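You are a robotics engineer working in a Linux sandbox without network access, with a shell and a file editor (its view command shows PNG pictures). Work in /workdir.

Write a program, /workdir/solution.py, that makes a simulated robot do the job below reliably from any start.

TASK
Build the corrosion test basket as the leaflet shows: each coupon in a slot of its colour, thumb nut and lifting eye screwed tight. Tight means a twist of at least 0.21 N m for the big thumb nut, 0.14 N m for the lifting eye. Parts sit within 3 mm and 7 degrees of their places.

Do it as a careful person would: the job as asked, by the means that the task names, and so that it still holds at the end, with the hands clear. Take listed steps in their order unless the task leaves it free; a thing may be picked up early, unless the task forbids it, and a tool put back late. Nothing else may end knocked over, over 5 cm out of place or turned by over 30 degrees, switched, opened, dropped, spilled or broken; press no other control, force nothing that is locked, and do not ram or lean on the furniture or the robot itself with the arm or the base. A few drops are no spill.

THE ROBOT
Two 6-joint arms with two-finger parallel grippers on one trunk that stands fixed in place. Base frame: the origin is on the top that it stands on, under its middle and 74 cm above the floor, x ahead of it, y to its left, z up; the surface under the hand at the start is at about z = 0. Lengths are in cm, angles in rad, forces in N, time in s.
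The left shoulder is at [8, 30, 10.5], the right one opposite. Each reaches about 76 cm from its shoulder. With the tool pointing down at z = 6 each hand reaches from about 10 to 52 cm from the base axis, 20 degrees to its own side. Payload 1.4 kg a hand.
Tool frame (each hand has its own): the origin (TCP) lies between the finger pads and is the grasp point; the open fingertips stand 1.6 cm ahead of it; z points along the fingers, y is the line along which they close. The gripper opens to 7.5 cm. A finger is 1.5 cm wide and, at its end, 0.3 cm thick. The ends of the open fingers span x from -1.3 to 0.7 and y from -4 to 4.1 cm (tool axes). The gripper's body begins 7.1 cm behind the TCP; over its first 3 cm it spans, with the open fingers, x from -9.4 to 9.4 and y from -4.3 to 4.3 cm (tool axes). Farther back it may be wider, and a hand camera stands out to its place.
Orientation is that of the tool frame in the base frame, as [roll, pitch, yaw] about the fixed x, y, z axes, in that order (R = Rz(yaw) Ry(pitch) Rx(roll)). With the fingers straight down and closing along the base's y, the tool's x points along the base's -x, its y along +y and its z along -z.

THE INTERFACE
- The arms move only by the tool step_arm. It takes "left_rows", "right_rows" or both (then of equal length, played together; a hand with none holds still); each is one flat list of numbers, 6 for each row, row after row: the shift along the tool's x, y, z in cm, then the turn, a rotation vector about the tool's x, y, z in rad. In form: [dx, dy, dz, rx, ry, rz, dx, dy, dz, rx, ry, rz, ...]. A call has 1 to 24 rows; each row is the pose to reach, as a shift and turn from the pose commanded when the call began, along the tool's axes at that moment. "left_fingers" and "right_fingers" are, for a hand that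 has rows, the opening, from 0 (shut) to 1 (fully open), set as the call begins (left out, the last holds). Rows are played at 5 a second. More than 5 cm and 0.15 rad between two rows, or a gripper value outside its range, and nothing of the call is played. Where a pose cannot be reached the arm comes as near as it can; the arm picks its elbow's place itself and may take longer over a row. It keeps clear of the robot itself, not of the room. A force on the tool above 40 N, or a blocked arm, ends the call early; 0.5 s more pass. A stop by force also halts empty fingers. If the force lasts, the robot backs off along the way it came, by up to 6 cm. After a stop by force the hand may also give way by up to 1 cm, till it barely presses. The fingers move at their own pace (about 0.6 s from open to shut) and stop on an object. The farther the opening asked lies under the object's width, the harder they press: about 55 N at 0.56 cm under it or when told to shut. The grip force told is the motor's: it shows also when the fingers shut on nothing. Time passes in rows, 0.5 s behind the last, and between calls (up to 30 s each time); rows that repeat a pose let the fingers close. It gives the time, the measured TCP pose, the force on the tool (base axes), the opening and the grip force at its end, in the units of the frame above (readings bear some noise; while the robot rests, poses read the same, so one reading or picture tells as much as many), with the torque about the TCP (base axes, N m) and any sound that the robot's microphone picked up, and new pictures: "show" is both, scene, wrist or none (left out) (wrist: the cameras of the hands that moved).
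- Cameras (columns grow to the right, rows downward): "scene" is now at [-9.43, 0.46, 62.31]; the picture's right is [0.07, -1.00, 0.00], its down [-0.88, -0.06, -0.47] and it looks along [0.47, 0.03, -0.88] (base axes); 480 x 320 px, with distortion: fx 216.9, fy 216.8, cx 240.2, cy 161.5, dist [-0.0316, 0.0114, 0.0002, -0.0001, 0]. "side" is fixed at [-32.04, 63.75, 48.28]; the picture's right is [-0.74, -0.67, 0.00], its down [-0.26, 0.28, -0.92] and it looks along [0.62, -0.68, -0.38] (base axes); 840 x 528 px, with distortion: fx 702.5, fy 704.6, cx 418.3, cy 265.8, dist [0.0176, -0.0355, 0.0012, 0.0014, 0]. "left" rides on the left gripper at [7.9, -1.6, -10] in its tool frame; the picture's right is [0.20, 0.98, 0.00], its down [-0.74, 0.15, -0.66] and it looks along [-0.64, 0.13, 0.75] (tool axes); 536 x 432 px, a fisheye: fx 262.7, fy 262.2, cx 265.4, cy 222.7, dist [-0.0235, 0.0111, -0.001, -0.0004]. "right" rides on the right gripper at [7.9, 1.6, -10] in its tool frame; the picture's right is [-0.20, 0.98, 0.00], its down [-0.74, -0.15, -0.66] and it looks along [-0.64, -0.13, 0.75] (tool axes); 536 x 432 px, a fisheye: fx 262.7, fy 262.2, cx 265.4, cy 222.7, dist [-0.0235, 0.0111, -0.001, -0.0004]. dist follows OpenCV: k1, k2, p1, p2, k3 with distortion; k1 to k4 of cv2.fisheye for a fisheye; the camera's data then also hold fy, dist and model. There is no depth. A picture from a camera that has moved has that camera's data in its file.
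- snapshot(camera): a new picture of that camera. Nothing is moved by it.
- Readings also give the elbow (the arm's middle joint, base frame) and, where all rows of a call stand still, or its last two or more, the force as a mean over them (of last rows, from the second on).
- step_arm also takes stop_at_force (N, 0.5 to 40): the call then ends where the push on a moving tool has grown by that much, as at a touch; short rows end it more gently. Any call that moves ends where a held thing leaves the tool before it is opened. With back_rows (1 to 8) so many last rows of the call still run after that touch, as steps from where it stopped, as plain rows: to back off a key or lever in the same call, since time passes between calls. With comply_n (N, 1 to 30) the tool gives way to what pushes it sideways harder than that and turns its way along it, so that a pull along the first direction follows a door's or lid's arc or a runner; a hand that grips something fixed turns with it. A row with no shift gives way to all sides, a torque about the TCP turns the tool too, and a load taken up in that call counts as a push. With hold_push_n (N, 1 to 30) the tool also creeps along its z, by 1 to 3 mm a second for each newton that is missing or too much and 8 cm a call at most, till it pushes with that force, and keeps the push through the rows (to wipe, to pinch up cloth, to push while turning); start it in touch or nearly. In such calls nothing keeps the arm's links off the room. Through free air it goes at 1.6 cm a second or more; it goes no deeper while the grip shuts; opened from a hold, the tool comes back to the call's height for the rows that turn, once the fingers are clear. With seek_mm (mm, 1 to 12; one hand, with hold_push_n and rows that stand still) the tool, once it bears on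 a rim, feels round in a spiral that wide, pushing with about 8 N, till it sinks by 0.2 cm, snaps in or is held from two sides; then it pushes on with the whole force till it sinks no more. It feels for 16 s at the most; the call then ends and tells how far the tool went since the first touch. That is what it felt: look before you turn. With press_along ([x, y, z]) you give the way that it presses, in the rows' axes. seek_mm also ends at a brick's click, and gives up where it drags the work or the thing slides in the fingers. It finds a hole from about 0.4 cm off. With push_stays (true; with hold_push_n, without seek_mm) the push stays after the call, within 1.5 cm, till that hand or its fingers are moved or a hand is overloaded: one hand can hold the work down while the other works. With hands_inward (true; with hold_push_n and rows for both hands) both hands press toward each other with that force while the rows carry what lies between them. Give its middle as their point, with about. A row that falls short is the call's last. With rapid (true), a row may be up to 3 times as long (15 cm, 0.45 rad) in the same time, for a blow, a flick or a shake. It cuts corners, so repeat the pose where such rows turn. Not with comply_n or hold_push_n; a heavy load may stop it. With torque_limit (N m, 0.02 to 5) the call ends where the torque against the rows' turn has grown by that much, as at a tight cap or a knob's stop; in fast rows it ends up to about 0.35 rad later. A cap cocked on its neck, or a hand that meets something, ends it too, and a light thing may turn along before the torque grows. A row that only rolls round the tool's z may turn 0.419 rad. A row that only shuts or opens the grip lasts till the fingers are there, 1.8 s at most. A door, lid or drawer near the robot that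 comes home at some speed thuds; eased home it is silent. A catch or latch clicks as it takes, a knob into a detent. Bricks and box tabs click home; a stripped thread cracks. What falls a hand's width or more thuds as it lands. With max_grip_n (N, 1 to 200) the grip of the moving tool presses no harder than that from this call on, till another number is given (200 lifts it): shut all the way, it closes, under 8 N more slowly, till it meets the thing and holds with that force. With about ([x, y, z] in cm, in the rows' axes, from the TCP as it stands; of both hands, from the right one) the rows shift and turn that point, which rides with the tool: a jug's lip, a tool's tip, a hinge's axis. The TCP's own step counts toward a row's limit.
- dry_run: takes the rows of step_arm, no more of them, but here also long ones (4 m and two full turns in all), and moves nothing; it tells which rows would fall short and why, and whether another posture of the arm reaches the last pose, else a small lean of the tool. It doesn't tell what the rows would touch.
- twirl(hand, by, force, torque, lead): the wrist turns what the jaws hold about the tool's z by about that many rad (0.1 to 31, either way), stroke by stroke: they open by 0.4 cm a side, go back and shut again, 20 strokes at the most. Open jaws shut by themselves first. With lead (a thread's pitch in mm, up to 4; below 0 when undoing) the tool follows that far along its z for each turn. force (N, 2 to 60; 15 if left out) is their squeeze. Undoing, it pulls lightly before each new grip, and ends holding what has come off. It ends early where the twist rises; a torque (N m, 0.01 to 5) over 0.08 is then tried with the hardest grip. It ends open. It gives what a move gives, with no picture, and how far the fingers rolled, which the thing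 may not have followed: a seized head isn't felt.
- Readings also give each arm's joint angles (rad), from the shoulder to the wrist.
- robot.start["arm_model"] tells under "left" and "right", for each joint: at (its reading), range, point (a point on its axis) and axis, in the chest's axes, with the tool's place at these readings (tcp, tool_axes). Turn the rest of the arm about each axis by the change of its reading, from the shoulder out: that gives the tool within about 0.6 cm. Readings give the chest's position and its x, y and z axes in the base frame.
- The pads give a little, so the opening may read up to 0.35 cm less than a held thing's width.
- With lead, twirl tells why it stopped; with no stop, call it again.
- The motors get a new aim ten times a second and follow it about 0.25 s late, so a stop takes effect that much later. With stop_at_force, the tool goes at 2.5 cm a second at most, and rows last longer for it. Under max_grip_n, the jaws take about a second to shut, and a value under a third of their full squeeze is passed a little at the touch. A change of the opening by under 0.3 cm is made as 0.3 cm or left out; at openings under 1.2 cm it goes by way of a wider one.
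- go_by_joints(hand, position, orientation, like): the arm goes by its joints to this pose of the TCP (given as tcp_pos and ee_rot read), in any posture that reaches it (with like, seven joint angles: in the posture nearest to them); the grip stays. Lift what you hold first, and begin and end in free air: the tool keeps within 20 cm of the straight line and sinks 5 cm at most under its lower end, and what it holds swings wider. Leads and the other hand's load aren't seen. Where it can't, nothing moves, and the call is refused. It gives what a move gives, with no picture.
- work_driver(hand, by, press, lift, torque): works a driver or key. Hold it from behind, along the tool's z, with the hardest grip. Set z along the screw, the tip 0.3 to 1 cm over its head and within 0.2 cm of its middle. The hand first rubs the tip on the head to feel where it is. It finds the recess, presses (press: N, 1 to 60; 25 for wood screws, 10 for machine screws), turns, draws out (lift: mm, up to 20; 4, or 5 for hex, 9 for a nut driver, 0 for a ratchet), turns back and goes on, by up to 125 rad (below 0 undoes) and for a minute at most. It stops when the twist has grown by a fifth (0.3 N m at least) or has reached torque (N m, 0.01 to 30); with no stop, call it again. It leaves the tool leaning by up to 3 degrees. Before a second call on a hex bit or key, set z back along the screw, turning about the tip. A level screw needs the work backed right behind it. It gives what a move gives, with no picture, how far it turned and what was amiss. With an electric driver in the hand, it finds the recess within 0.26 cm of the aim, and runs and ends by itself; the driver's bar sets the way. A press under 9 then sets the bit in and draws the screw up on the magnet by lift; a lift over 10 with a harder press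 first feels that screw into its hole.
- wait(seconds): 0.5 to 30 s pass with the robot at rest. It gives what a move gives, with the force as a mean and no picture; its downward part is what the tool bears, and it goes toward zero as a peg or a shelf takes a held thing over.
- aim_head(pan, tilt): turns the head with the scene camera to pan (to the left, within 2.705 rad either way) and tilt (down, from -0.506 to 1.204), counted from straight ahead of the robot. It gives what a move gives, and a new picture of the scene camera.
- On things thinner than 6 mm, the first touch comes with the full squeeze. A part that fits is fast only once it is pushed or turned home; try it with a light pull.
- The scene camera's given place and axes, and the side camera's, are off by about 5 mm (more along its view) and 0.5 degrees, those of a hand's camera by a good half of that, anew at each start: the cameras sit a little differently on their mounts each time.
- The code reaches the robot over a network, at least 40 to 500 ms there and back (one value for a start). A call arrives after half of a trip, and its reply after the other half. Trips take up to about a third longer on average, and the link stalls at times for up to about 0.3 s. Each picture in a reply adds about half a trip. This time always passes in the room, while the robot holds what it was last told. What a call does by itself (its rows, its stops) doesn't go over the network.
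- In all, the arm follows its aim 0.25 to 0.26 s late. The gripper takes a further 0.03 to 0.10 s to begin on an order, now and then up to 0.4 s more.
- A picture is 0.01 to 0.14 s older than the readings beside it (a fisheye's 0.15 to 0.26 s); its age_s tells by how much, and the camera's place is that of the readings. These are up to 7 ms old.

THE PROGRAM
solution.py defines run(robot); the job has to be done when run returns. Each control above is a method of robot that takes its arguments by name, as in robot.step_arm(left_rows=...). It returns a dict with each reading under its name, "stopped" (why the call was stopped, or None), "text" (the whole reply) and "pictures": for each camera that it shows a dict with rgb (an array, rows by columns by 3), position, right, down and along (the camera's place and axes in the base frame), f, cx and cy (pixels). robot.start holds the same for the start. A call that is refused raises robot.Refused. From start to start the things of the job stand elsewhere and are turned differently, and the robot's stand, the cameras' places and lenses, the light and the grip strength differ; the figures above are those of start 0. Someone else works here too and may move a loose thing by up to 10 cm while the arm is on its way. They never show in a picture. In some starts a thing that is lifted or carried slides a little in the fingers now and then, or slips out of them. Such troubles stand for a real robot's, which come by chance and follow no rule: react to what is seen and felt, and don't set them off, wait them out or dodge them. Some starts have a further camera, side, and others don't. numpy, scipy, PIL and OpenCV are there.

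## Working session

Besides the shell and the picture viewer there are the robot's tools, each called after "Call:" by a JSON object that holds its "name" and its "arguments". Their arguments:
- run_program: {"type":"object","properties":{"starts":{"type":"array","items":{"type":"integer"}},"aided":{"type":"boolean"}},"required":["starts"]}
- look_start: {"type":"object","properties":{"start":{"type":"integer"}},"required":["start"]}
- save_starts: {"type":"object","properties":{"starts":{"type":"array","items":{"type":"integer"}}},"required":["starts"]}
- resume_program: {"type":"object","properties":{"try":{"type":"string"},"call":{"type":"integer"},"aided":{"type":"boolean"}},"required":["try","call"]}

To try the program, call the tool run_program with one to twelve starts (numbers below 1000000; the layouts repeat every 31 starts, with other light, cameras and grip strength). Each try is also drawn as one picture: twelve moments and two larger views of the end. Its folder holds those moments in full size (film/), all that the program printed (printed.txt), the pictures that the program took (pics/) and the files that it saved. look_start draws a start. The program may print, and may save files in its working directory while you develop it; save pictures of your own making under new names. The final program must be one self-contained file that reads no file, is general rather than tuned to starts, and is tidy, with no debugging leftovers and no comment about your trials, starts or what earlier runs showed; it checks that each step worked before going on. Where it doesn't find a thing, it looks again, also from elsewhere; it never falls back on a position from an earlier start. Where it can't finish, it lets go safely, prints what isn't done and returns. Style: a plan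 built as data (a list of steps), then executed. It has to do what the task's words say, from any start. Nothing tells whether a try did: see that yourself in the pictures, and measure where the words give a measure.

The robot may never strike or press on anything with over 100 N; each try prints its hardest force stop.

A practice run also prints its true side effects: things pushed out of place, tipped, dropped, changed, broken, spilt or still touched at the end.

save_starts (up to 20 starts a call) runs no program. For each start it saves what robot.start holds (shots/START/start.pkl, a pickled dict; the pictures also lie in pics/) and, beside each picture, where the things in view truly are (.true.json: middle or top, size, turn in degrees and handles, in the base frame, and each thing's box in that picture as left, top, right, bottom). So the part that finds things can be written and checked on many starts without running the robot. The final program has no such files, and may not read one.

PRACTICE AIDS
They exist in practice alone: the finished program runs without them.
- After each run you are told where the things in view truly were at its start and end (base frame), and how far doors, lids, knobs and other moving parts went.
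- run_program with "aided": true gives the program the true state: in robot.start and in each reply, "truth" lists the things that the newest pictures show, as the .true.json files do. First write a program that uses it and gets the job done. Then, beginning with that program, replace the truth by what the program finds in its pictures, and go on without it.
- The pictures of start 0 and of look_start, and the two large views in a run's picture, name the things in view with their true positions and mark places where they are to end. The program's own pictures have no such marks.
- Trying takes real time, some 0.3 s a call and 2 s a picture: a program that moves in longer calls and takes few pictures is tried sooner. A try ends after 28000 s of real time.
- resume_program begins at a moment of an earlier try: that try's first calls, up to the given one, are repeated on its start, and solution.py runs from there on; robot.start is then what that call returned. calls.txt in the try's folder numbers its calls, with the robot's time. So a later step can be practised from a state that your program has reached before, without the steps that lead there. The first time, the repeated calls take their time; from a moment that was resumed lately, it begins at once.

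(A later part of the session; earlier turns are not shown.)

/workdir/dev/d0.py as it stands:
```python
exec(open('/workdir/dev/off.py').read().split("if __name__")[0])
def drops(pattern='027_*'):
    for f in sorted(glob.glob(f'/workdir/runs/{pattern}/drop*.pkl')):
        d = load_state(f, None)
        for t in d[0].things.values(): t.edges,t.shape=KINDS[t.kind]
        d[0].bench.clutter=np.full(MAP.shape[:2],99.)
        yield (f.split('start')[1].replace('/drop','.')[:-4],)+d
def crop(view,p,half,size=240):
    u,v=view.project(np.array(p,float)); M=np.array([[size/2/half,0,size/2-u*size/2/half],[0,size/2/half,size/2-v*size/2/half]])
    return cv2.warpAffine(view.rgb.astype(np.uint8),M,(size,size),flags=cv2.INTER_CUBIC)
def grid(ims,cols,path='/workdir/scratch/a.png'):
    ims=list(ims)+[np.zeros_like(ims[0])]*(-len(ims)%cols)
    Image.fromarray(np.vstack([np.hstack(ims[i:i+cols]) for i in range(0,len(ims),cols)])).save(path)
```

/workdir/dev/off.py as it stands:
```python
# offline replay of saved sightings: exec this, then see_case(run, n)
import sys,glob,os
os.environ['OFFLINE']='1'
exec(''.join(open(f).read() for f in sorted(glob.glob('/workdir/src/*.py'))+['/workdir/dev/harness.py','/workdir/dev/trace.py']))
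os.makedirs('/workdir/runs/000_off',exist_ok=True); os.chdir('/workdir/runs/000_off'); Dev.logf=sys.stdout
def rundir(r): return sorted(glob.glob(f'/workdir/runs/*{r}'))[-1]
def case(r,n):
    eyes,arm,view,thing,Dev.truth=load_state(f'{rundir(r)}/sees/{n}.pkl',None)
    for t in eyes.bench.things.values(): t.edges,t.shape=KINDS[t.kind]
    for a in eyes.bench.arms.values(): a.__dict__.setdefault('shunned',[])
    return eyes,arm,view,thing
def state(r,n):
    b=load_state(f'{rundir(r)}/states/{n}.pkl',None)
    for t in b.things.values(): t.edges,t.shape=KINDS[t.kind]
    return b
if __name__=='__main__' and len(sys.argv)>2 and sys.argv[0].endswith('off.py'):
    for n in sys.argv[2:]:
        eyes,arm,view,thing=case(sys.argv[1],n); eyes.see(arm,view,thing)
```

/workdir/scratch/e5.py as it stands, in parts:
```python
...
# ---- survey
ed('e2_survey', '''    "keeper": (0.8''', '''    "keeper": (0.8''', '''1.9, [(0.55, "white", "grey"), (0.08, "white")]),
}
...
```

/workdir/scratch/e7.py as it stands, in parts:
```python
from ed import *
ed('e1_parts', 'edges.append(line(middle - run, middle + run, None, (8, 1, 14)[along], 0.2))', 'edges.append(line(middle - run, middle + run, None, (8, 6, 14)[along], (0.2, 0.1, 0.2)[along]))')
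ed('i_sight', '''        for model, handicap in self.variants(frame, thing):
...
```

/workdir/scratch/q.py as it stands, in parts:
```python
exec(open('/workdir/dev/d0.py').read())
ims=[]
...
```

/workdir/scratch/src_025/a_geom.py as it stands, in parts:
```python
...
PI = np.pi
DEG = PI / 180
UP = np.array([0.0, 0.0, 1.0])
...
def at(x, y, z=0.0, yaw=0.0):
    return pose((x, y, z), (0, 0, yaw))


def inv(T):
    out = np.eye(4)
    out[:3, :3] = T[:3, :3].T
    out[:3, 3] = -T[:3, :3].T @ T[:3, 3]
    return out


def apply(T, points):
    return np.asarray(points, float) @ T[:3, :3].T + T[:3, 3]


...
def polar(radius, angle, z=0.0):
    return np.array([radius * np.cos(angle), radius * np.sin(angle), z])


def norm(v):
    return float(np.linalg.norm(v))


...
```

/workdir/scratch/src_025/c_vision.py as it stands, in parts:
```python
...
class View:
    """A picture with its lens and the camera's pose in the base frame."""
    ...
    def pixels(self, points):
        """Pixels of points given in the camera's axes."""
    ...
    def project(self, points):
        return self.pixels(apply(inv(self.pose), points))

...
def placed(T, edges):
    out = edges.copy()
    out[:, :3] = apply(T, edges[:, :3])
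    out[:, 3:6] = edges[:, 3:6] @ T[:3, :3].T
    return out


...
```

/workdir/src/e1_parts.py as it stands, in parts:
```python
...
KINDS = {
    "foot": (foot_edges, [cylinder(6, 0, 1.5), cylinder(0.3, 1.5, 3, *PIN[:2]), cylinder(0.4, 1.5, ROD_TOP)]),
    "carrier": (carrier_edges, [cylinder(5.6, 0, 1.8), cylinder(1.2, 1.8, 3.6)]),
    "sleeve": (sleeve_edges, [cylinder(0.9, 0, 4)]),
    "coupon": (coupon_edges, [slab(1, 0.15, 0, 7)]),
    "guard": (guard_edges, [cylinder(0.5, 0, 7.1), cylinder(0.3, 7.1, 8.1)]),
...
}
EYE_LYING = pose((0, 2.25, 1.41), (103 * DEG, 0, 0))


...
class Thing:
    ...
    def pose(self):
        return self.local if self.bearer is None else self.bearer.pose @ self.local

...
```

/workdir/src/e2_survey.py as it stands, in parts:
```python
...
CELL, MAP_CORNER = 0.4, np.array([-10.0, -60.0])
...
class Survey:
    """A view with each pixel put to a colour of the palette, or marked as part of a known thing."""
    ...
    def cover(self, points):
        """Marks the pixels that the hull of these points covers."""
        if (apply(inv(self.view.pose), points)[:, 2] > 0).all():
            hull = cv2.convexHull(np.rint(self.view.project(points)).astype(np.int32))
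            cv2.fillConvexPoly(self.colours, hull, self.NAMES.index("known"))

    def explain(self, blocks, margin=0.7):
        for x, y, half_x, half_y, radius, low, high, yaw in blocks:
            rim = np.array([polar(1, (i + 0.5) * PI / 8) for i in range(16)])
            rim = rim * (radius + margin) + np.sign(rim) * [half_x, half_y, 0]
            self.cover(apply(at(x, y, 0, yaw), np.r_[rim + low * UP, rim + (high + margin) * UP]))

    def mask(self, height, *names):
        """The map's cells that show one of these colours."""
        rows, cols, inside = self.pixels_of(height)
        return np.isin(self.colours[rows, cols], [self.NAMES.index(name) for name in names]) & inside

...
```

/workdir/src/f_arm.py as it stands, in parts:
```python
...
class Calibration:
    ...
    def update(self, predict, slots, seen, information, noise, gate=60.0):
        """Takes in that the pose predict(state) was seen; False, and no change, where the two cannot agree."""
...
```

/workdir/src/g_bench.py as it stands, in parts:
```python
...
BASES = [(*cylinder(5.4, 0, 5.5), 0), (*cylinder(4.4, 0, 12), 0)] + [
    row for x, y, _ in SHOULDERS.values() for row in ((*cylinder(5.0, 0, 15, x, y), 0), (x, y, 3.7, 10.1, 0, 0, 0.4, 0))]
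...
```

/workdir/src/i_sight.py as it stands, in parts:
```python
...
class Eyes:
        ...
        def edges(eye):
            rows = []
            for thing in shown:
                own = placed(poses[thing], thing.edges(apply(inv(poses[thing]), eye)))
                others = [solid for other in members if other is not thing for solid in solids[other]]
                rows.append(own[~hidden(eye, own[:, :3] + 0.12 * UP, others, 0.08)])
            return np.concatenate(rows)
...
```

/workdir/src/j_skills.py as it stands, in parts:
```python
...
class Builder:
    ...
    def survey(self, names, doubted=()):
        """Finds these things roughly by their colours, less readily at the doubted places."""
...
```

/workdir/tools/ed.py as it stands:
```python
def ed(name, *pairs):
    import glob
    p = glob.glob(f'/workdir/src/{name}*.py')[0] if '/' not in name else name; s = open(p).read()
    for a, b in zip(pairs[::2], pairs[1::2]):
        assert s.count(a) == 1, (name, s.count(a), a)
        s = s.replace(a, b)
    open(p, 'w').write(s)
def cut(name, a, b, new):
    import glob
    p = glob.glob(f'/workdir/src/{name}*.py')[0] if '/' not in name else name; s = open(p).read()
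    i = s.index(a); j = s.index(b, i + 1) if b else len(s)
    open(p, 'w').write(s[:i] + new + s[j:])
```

View /workdir/scratch/a.png

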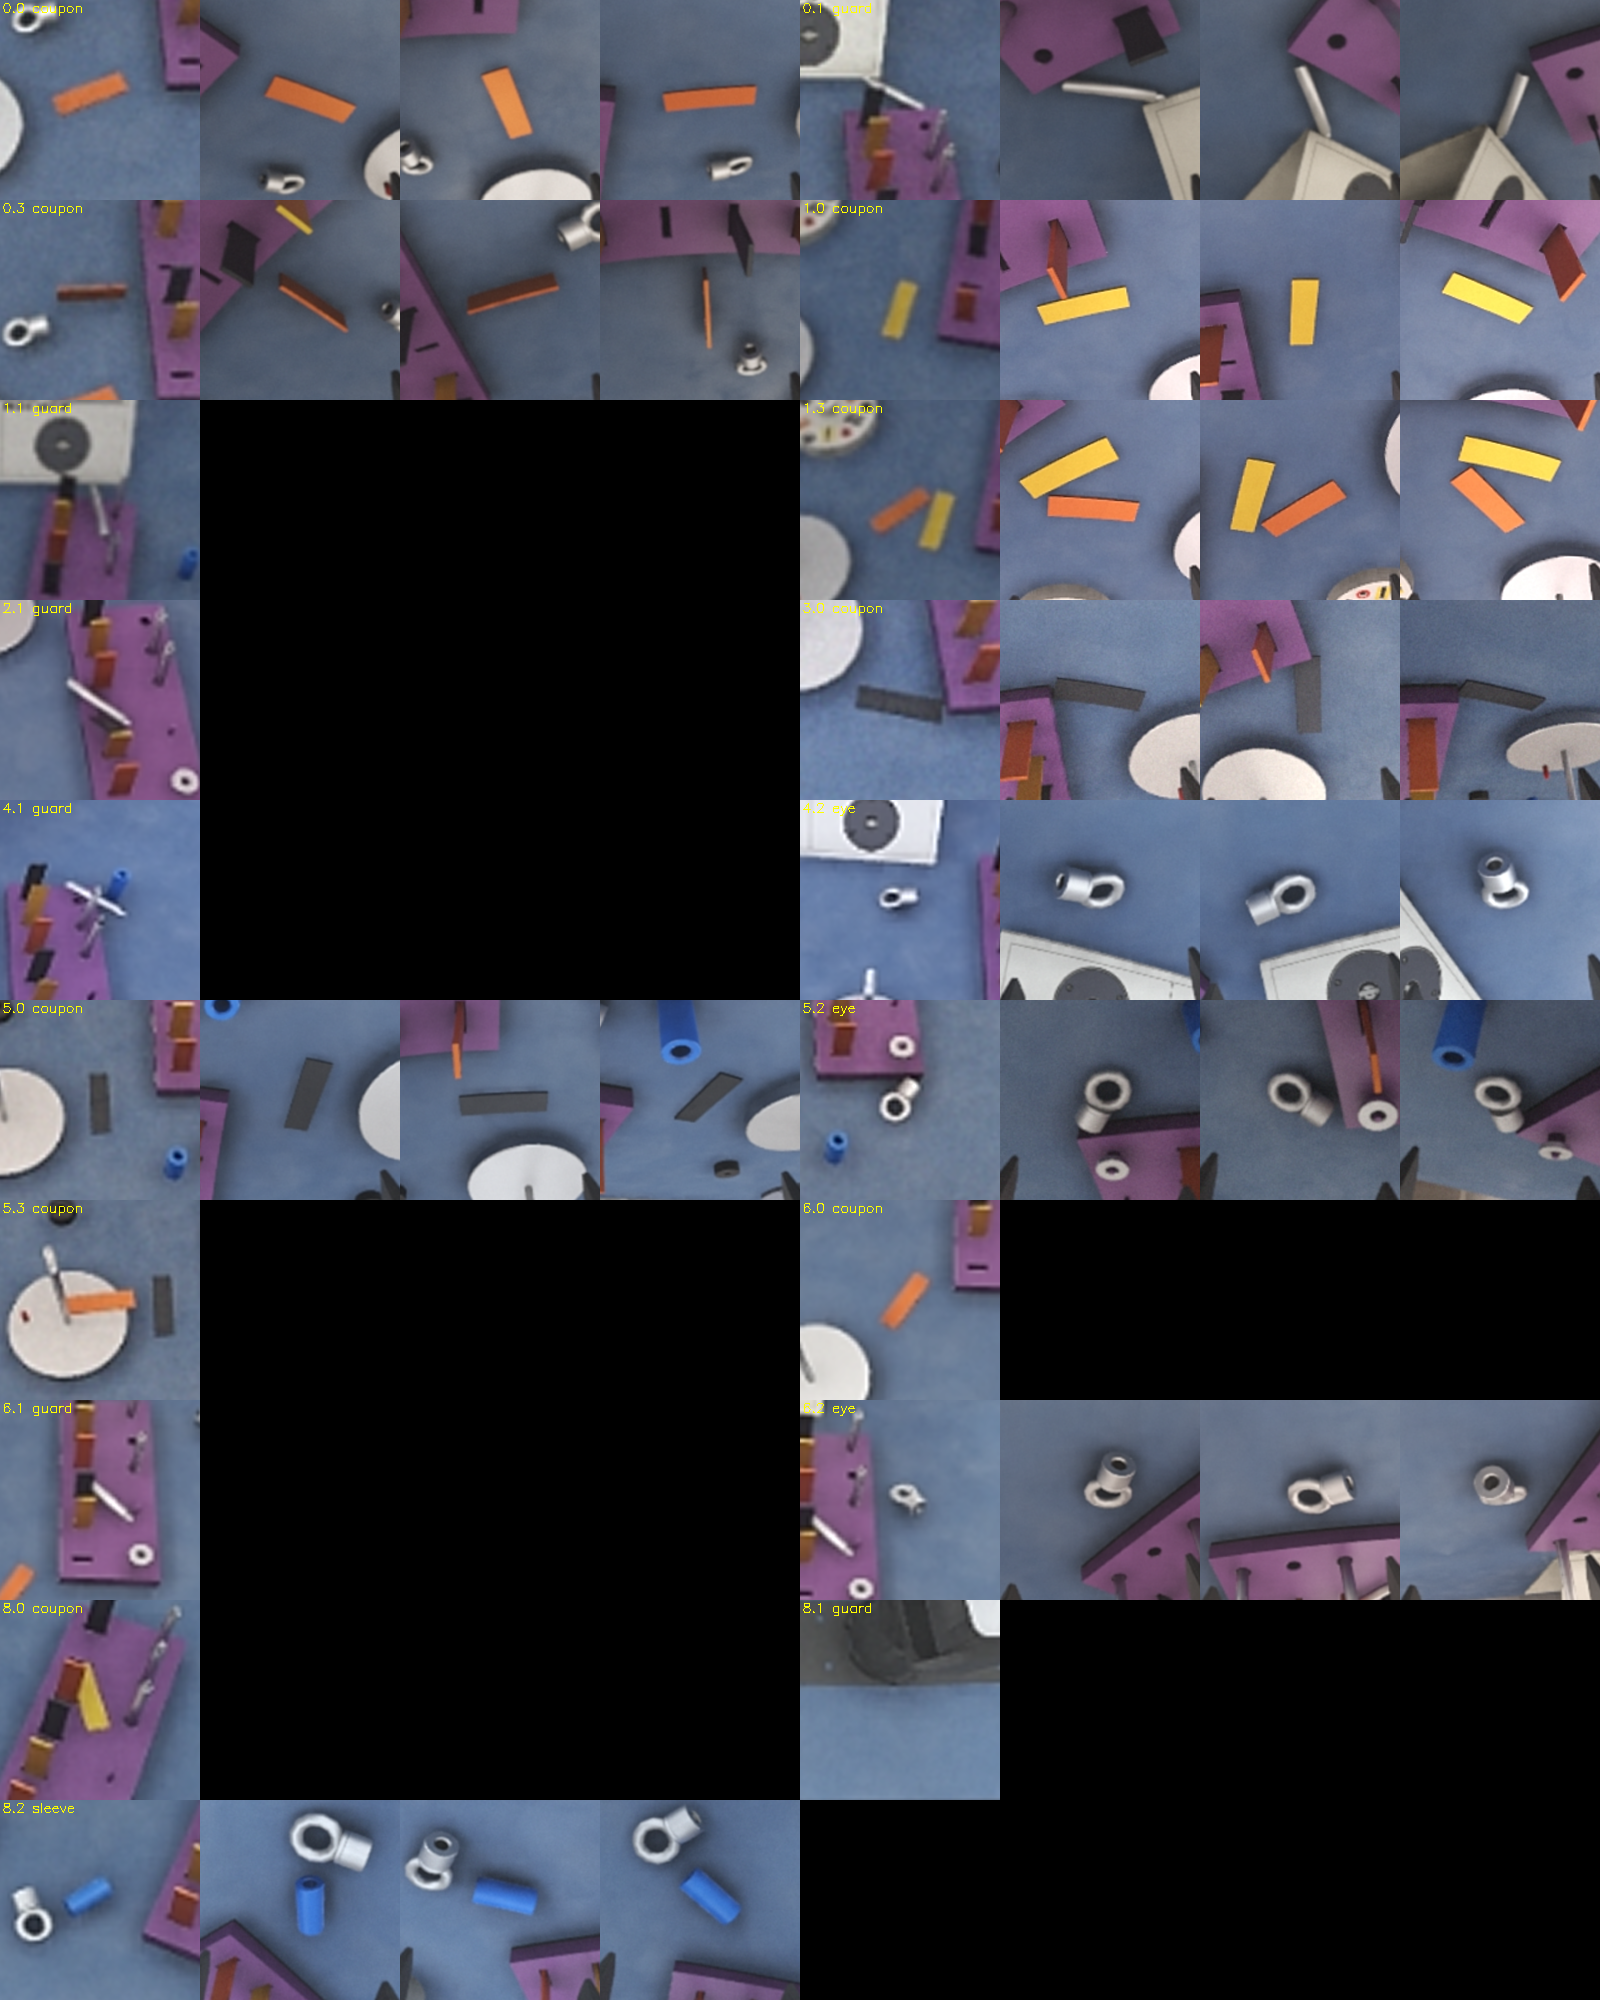

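```bash
cd /workdir && cp -r src scratch/src_026 && PYTHONPATH=tools python3 - <<'E'
from ed import *
ed('e1_parts', '''EYE_LYING = pose((0, 2.25, 1.41), (103 * DEG, 0, 0))
''', '''# How a part can rest on a level top: the height of its middle, the tilt of its axis, and its roll about that axis.
RESTS = {
    "sleeve": [(2.0, 0, 0), (0.9, PI / 2, 0)],
    "coupon": [(0.15, PI / 2, 0), (1.0, PI / 2, PI / 2)],
    "guard": [(0.5, PI / 2, 0)],
    "washer": [(0.25, 0, 0)],
    "nut": [(0.65, 0, 0)],
    "eye": [(0.89, 103 * DEG, 0)],
}
REVERSIBLE = ("sleeve", "coupon")


def lain(kind, places):
    """The pose of a part whose middle, yaw, tilt and roll are given, or a stack of such poses."""
    places = np.asarray(places, float)
    T = np.zeros(places.shape[:-1] + (4, 4))
    T[..., :3, :3], T[..., 3, 3] = Rotation.from_euler("ZXZ", places[..., 3:]).as_matrix(), 1
    T[..., :3, 3] = places[..., :3] - KINDS[kind][1][-1][-1] / 2 * T[..., :3, 2]
    return T


def at_rest(kind, T):
    """The poses in which a part can rest on the bench at the place T, the usual one first."""
    return [T @ lain(kind, (0, 0, height, 0, tilt, roll)) for height, tilt, roll in RESTS.get(kind, ())] or [T]


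def corners(x, y, half_x, half_y, radius, low, high, yaw=0.0, margin=0.0):
    rim = np.array([polar(1, (i + 0.5) * PI / 8) for i in range(16)])
    rim = rim * (radius + margin) + np.sign(rim) * [half_x, half_y, 0]
    return apply(at(x, y, 0, yaw), np.r_[rim + low * UP, rim + (high + margin) * UP])
''')
cut('e2_survey', '''        for x, y, half_x, half_y, radius, low, high, yaw in blocks:''', '''    def mask(''', '''        for row in blocks:
            self.cover(corners(*row, margin))

''')
open('src/e3_fallen.py', 'w').write('''
# ---------------------------------------------------------------- finding a small part, however it lies

COLOURS = {"sleeve": ("blue",), "coupon": ("warm", "dark"), "nut": ("dark",),
           "guard": ("white", "grey"), "washer": ("white", "grey"), "eye": ("white", "grey")}


def skin(kind, count=300):
    """Points spread over a part's surface, and normals as long as the area that each stands for."""
    hulls = [ConvexHull(corners(*row)) for row in KINDS[kind][1]]
    triangles = np.concatenate([hull.points[hull.simplices] for hull in hulls])
    normals = np.concatenate([hull.equations[:, :3] for hull in hulls])
    areas = np.linalg.norm(np.cross(triangles[:, 1] - triangles[:, 0], triangles[:, 2] - triangles[:, 0]), axis=1) / 2
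    chosen = np.searchsorted(np.cumsum(areas), (np.arange(count) + 0.5) / count * areas.sum())
    shares = np.random.default_rng(0).dirichlet((1, 1, 1), count)
    return (shares[..., None] * triangles[chosen]).sum(1), normals[chosen] * areas.sum() / count


def patches(survey, kind, near, earlier=None):
    """Places that show about as much of a part's colours as the part would; those near a given place first."""
    mask = survey.mask(1.0, *COLOURS[kind])
    if earlier:
        mask &= ~earlier.mask(1.0, *COLOURS[kind])
    _, _, stats, middles = cv2.connectedComponentsWithStats(cv2.morphologyEx(mask.astype(np.uint8), cv2.MORPH_OPEN, np.ones((2, 2))))
    ratios = stats[1:, cv2.CC_STAT_AREA] * CELL ** 2 / (np.linalg.norm(skin(kind)[1], axis=1).sum() / 3)
    places = MAP_CORNER + CELL * middles[1:, ::-1]
    likeness = np.minimum(ratios, 2 / ratios).clip(0, 1) / (1 + np.linalg.norm(places - near[:2], axis=1) / 25)
    return [places[i] for i in np.argsort(-likeness) if likeness[i] > 0.08]


class Silhouettes:
    """Finds the pose in which a part covers most of its own colours, and least of others, in a few surveys."""

    def __init__(self, kind, surveys):
        self.kind, self.random = kind, np.random.default_rng(0)
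        self.points, self.normals = skin(kind)
        worth = np.array([0 if name == "known" else 1 if name in COLOURS[kind] else -1 for name in Survey.NAMES], np.float32)
        self.pictures = [(survey.view, cv2.GaussianBlur(worth[survey.colours], (0, 0), 0.8)) for survey in surveys]

    def match(self, places, every=1):
        """For each place, the solid angle of the part's colours less that of others, and the whole solid angle."""
        poses, net, whole = lain(self.kind, places), 0.0, 0.0
        for view, worth in self.pictures:
            T = inv(view.pose) @ poses
            axes = np.swapaxes(T[:, :3, :3], 1, 2)
            points = self.points[::every] @ axes + T[:, None, :3, 3]
            angles = np.maximum(-(self.normals[::every] @ axes * points).sum(2), 0) / np.linalg.norm(points, axis=2) ** 3
            uv = view.pixels(points).astype(np.float32)
            net += (angles * cv2.remap(worth, uv[..., 0], uv[..., 1], cv2.INTER_LINEAR)).sum(1)
            whole += angles.sum(1)
        return net, whole

    def climb(self, places, spread):
        """Breeds the best of these places with ever smaller changes. Returns the best one and its match."""
        for round_number in range(14):
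            best = places[np.argsort(-self.match(places, 3 if round_number < 7 else 1)[0])[:25]]
            places = np.r_[best, np.repeat(best, 7, 0) + self.random.normal(size=(175, 6)) * spread * 0.8 ** round_number]
        return best[0], *np.ravel(self.match(best[:1]))

    def find(self, xy, tops, span):
        """The part's pose within span of xy, resting on one of the tops or leaning, and how well it matches there."""
        scatter = lambda place, spread: place + self.random.uniform(-1, 1, (1500, 6)) * spread
        level, options = np.array([0.4, 0.4, 0, 0.2, 0, 0]), []
        for top in tops:
            for height, tilt, roll in RESTS[self.kind]:
                place = self.climb(scatter([*xy, top + height, 0, tilt, roll], [span, span, 0, PI, 0, 0]), level)[0]
                options += [self.climb(scatter(place + [0, 0, 0, half, 0, 0], level)[:200], level / 2) for half in (0, PI)]
        place, net, whole = max(options, key=lambda option: option[1])
        if self.kind in ("coupon", "guard") and len(self.pictures) > 1:
            free = np.array([1, 1, 1, 0.5, 0.5, 0.5 * (self.kind == "coupon")])
            leaning = self.climb(np.r_[scatter(place, 2 * free), scatter([*xy, 3, 0, 1, 0], [2, 2, 2, PI, 0.7, PI * free[5]])], 0.4 * free)
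            if leaning[1] > 1.1 * net:
                place, net, whole = leaning
        return lain(self.kind, place), net / whole
''')
E
cat > dev/d1.py <<'E'
exec(open('/workdir/dev/d0.py').read())
import json
def cover_hand(survey, T, gap=7.5):
    for way in (1, -1):
        survey.cover(apply(T, [(x, way * y, z) for y in (gap/2-.3, gap/2+2.4) for x, z in ((1, 2), (-1, 2), (1, -7), (-10, -7))]))
    survey.colours[int(0.6 * len(survey.colours)):] = Survey.NAMES.index("known")
COL=np.array([(90,120,170),(50,70,110),(255,255,255),(150,150,150),(0,0,0),(0,0,255),(150,0,150),(255,130,0),(0,120,0)],np.uint8)
ims=[]
for name,b,thing,arm,last,scene,views,t in drops():
    if abs(t['tilt'])<20 and thing.kind!='washer' or t['centre'][2]<0: continue
    d=f'/workdir/runs/027_start{name.split(".")[0]}/pics'; f=sorted(glob.glob(d+'/*_scene.json'))[1]; j=json.load(open(f))
    ref=View.__new__(View); ref.__dict__.update(scene.__dict__); ref.rgb=np.array(Image.open(f[:-4]+'png').convert('RGB'),np.float32)
    blocks=BASES+[r for o in b.things.values() if o is not thing and o.kind!='rack' for r in o.blocks()]
    S=Survey(scene); S.explain(blocks,.4)
    ps=patches(S,thing.kind,last[:3,3],Survey(ref)); dist=[round(norm(p-t['centre'][:2]),1) for p in ps[:5]]
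    print(name,thing.kind,'patch dist',dist,end=' ')
    def show(S,half):
        v=View.__new__(View); v.__dict__.update(S.view.__dict__); v.rgb=COL[S.colours]; return crop(v,t['centre'],half,200)
    row=[show(S,30)]
    if len(views)>2:
        Ss=[]
        for v in views[1:3]:
            s=Survey(v); s.explain(blocks,.2); cover_hand(s,v.pose@inv(arm.mount)); Ss.append(s)
        t0=time.time(); T,m=Silhouettes(thing.kind,Ss).find(np.array(t['centre'][:2])+[1.5,-1],(0,1.8),3.5); thing.local=T
        print(f'mid {thing.middle} axis {T[:3,2]} x {T[:3,0]} m {m:.2f} true {t["centre"]} {t["yaw"]} t {time.time()-t0:.1f}',end='')
        for s in Ss:
            c=COL[s.colours].copy(); e=placed(T,thing.edges(apply(inv(T),s.view.pose[:3,3])))
            for u,v in s.view.project(e[:,:3]).astype(int): c[v,u]=(255,0,0)
            v=View.__new__(View); v.__dict__.update(s.view.__dict__); v.rgb=c; row.append(crop(v,t['centre'],60,200))
    print(); cv2.putText(row[0],name,(2,12),0,.45,(255,255,0),1); ims+=row+[row[0]*0]*(3-len(row))
grid(ims,9)
E
python3 dev/d1.py
```

```text
0.0 coupon patch dist [1.6] mid [19.71 -3.25  0.15] axis [ 0.4  -0.91  0.  ] x [0.91 0.4  0.  ] m 0.95 true [20.4, -3.7, 0.2] -157.0 t 1.9
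0.1 guard patch dist [1.1] mid [ 52.5  -11.99   6.33] axis [ 0.79 -0.31  0.53] x [0.36 0.93 0.  ] m 0.92 true [50.0, -16.2, 0.5] 143.0 t 1.0
0.2 washer patch dist [38.3, 40.8, 41.0] mid [ 24.06 -18.69   2.05] axis [0. 0. 1.] x [-0.48 -0.88  0.  ] m 0.68 true [23.2, -19.5, 3.1] -89.0 t 0.9
0.3 coupon patch dist [1.5] mid [32.31 -3.97  1.  ] axis [ 0.12 -0.99  0.  ] x [0. 0. 1.] m 0.97 true [32.9, -4.9, 1.0] -87.0 t 2.0
1.0 coupon patch dist [1.4] mid [28.54  2.86  0.15] axis [-0.96  0.26  0.  ] x [-0.26 -0.96  0.  ] m 0.92 true [27.1, 3.1, 0.2] -105.0 t 2.0
1.1 guard patch dist [0.6, 78.1, 72.5] 
1.3 coupon patch dist [1.4] mid [29.47  7.31  0.15] axis [-0.63  0.78  0.  ] x [-0.78 -0.63  0.  ] m 0.95 true [28.5, 7.2, 0.2] 39.0 t 2.0
2.1 guard patch dist [2.8, 76.0, 71.0, 72.4] 
2.2 washer patch dist [72.7, 77.1, 72.8] 
3.0 coupon patch dist [0.5] mid [ 17.91 -10.92   0.15] axis [-0.21 -0.98  0.  ] x [ 0.98 -0.21  0.  ] m 0.67 true [18.5, -10.8, 0.2] 168.0 t 1.9
4.1 guard patch dist [4.4, 28.8] 
4.2 eye patch dist [] mid [49.03 -9.24  2.69] axis [-0.93 -0.29 -0.22] x [ 0.3  -0.95 -0.  ] m 0.95 true [43.1, -6.7, 0.9] 171.0 t 0.8
5.0 coupon patch dist [0.4] mid [24.48  0.58  0.15] axis [-1.   -0.06  0.  ] x [ 0.06 -1.    0.  ] m 0.71 true [24.7, 0.2, 0.2] -87.0 t 1.9
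5.2 eye patch dist [0.6] mid [ 22.56 -13.79   0.89] axis [-0.69  0.69 -0.22] x [-0.71 -0.71  0.  ] m 0.41 true [22.5, -14.0, 0.9] 49.0 t 0.8
5.3 coupon patch dist [2.8] 
6.0 coupon patch dist [2.0] 
6.1 guard patch dist [1.5] 
6.2 eye patch dist [1.1] mid [ 36.59 -20.1    0.89] axis [ 0.94  0.27 -0.22] x [-0.28  0.96 -0.  ] m 0.40 true [38.1, -19.8, 0.9] -64.0 t 0.9
8.0 coupon patch dist [0.8] 
8.2 sleeve patch dist [1.6] mid [18.99  0.75  0.9 ] axis [-0.6  0.8  0. ] x [-0.8 -0.6  0. ] m 0.91 true [18.4, 0.6, 0.9] -146.0 t 1.7
```

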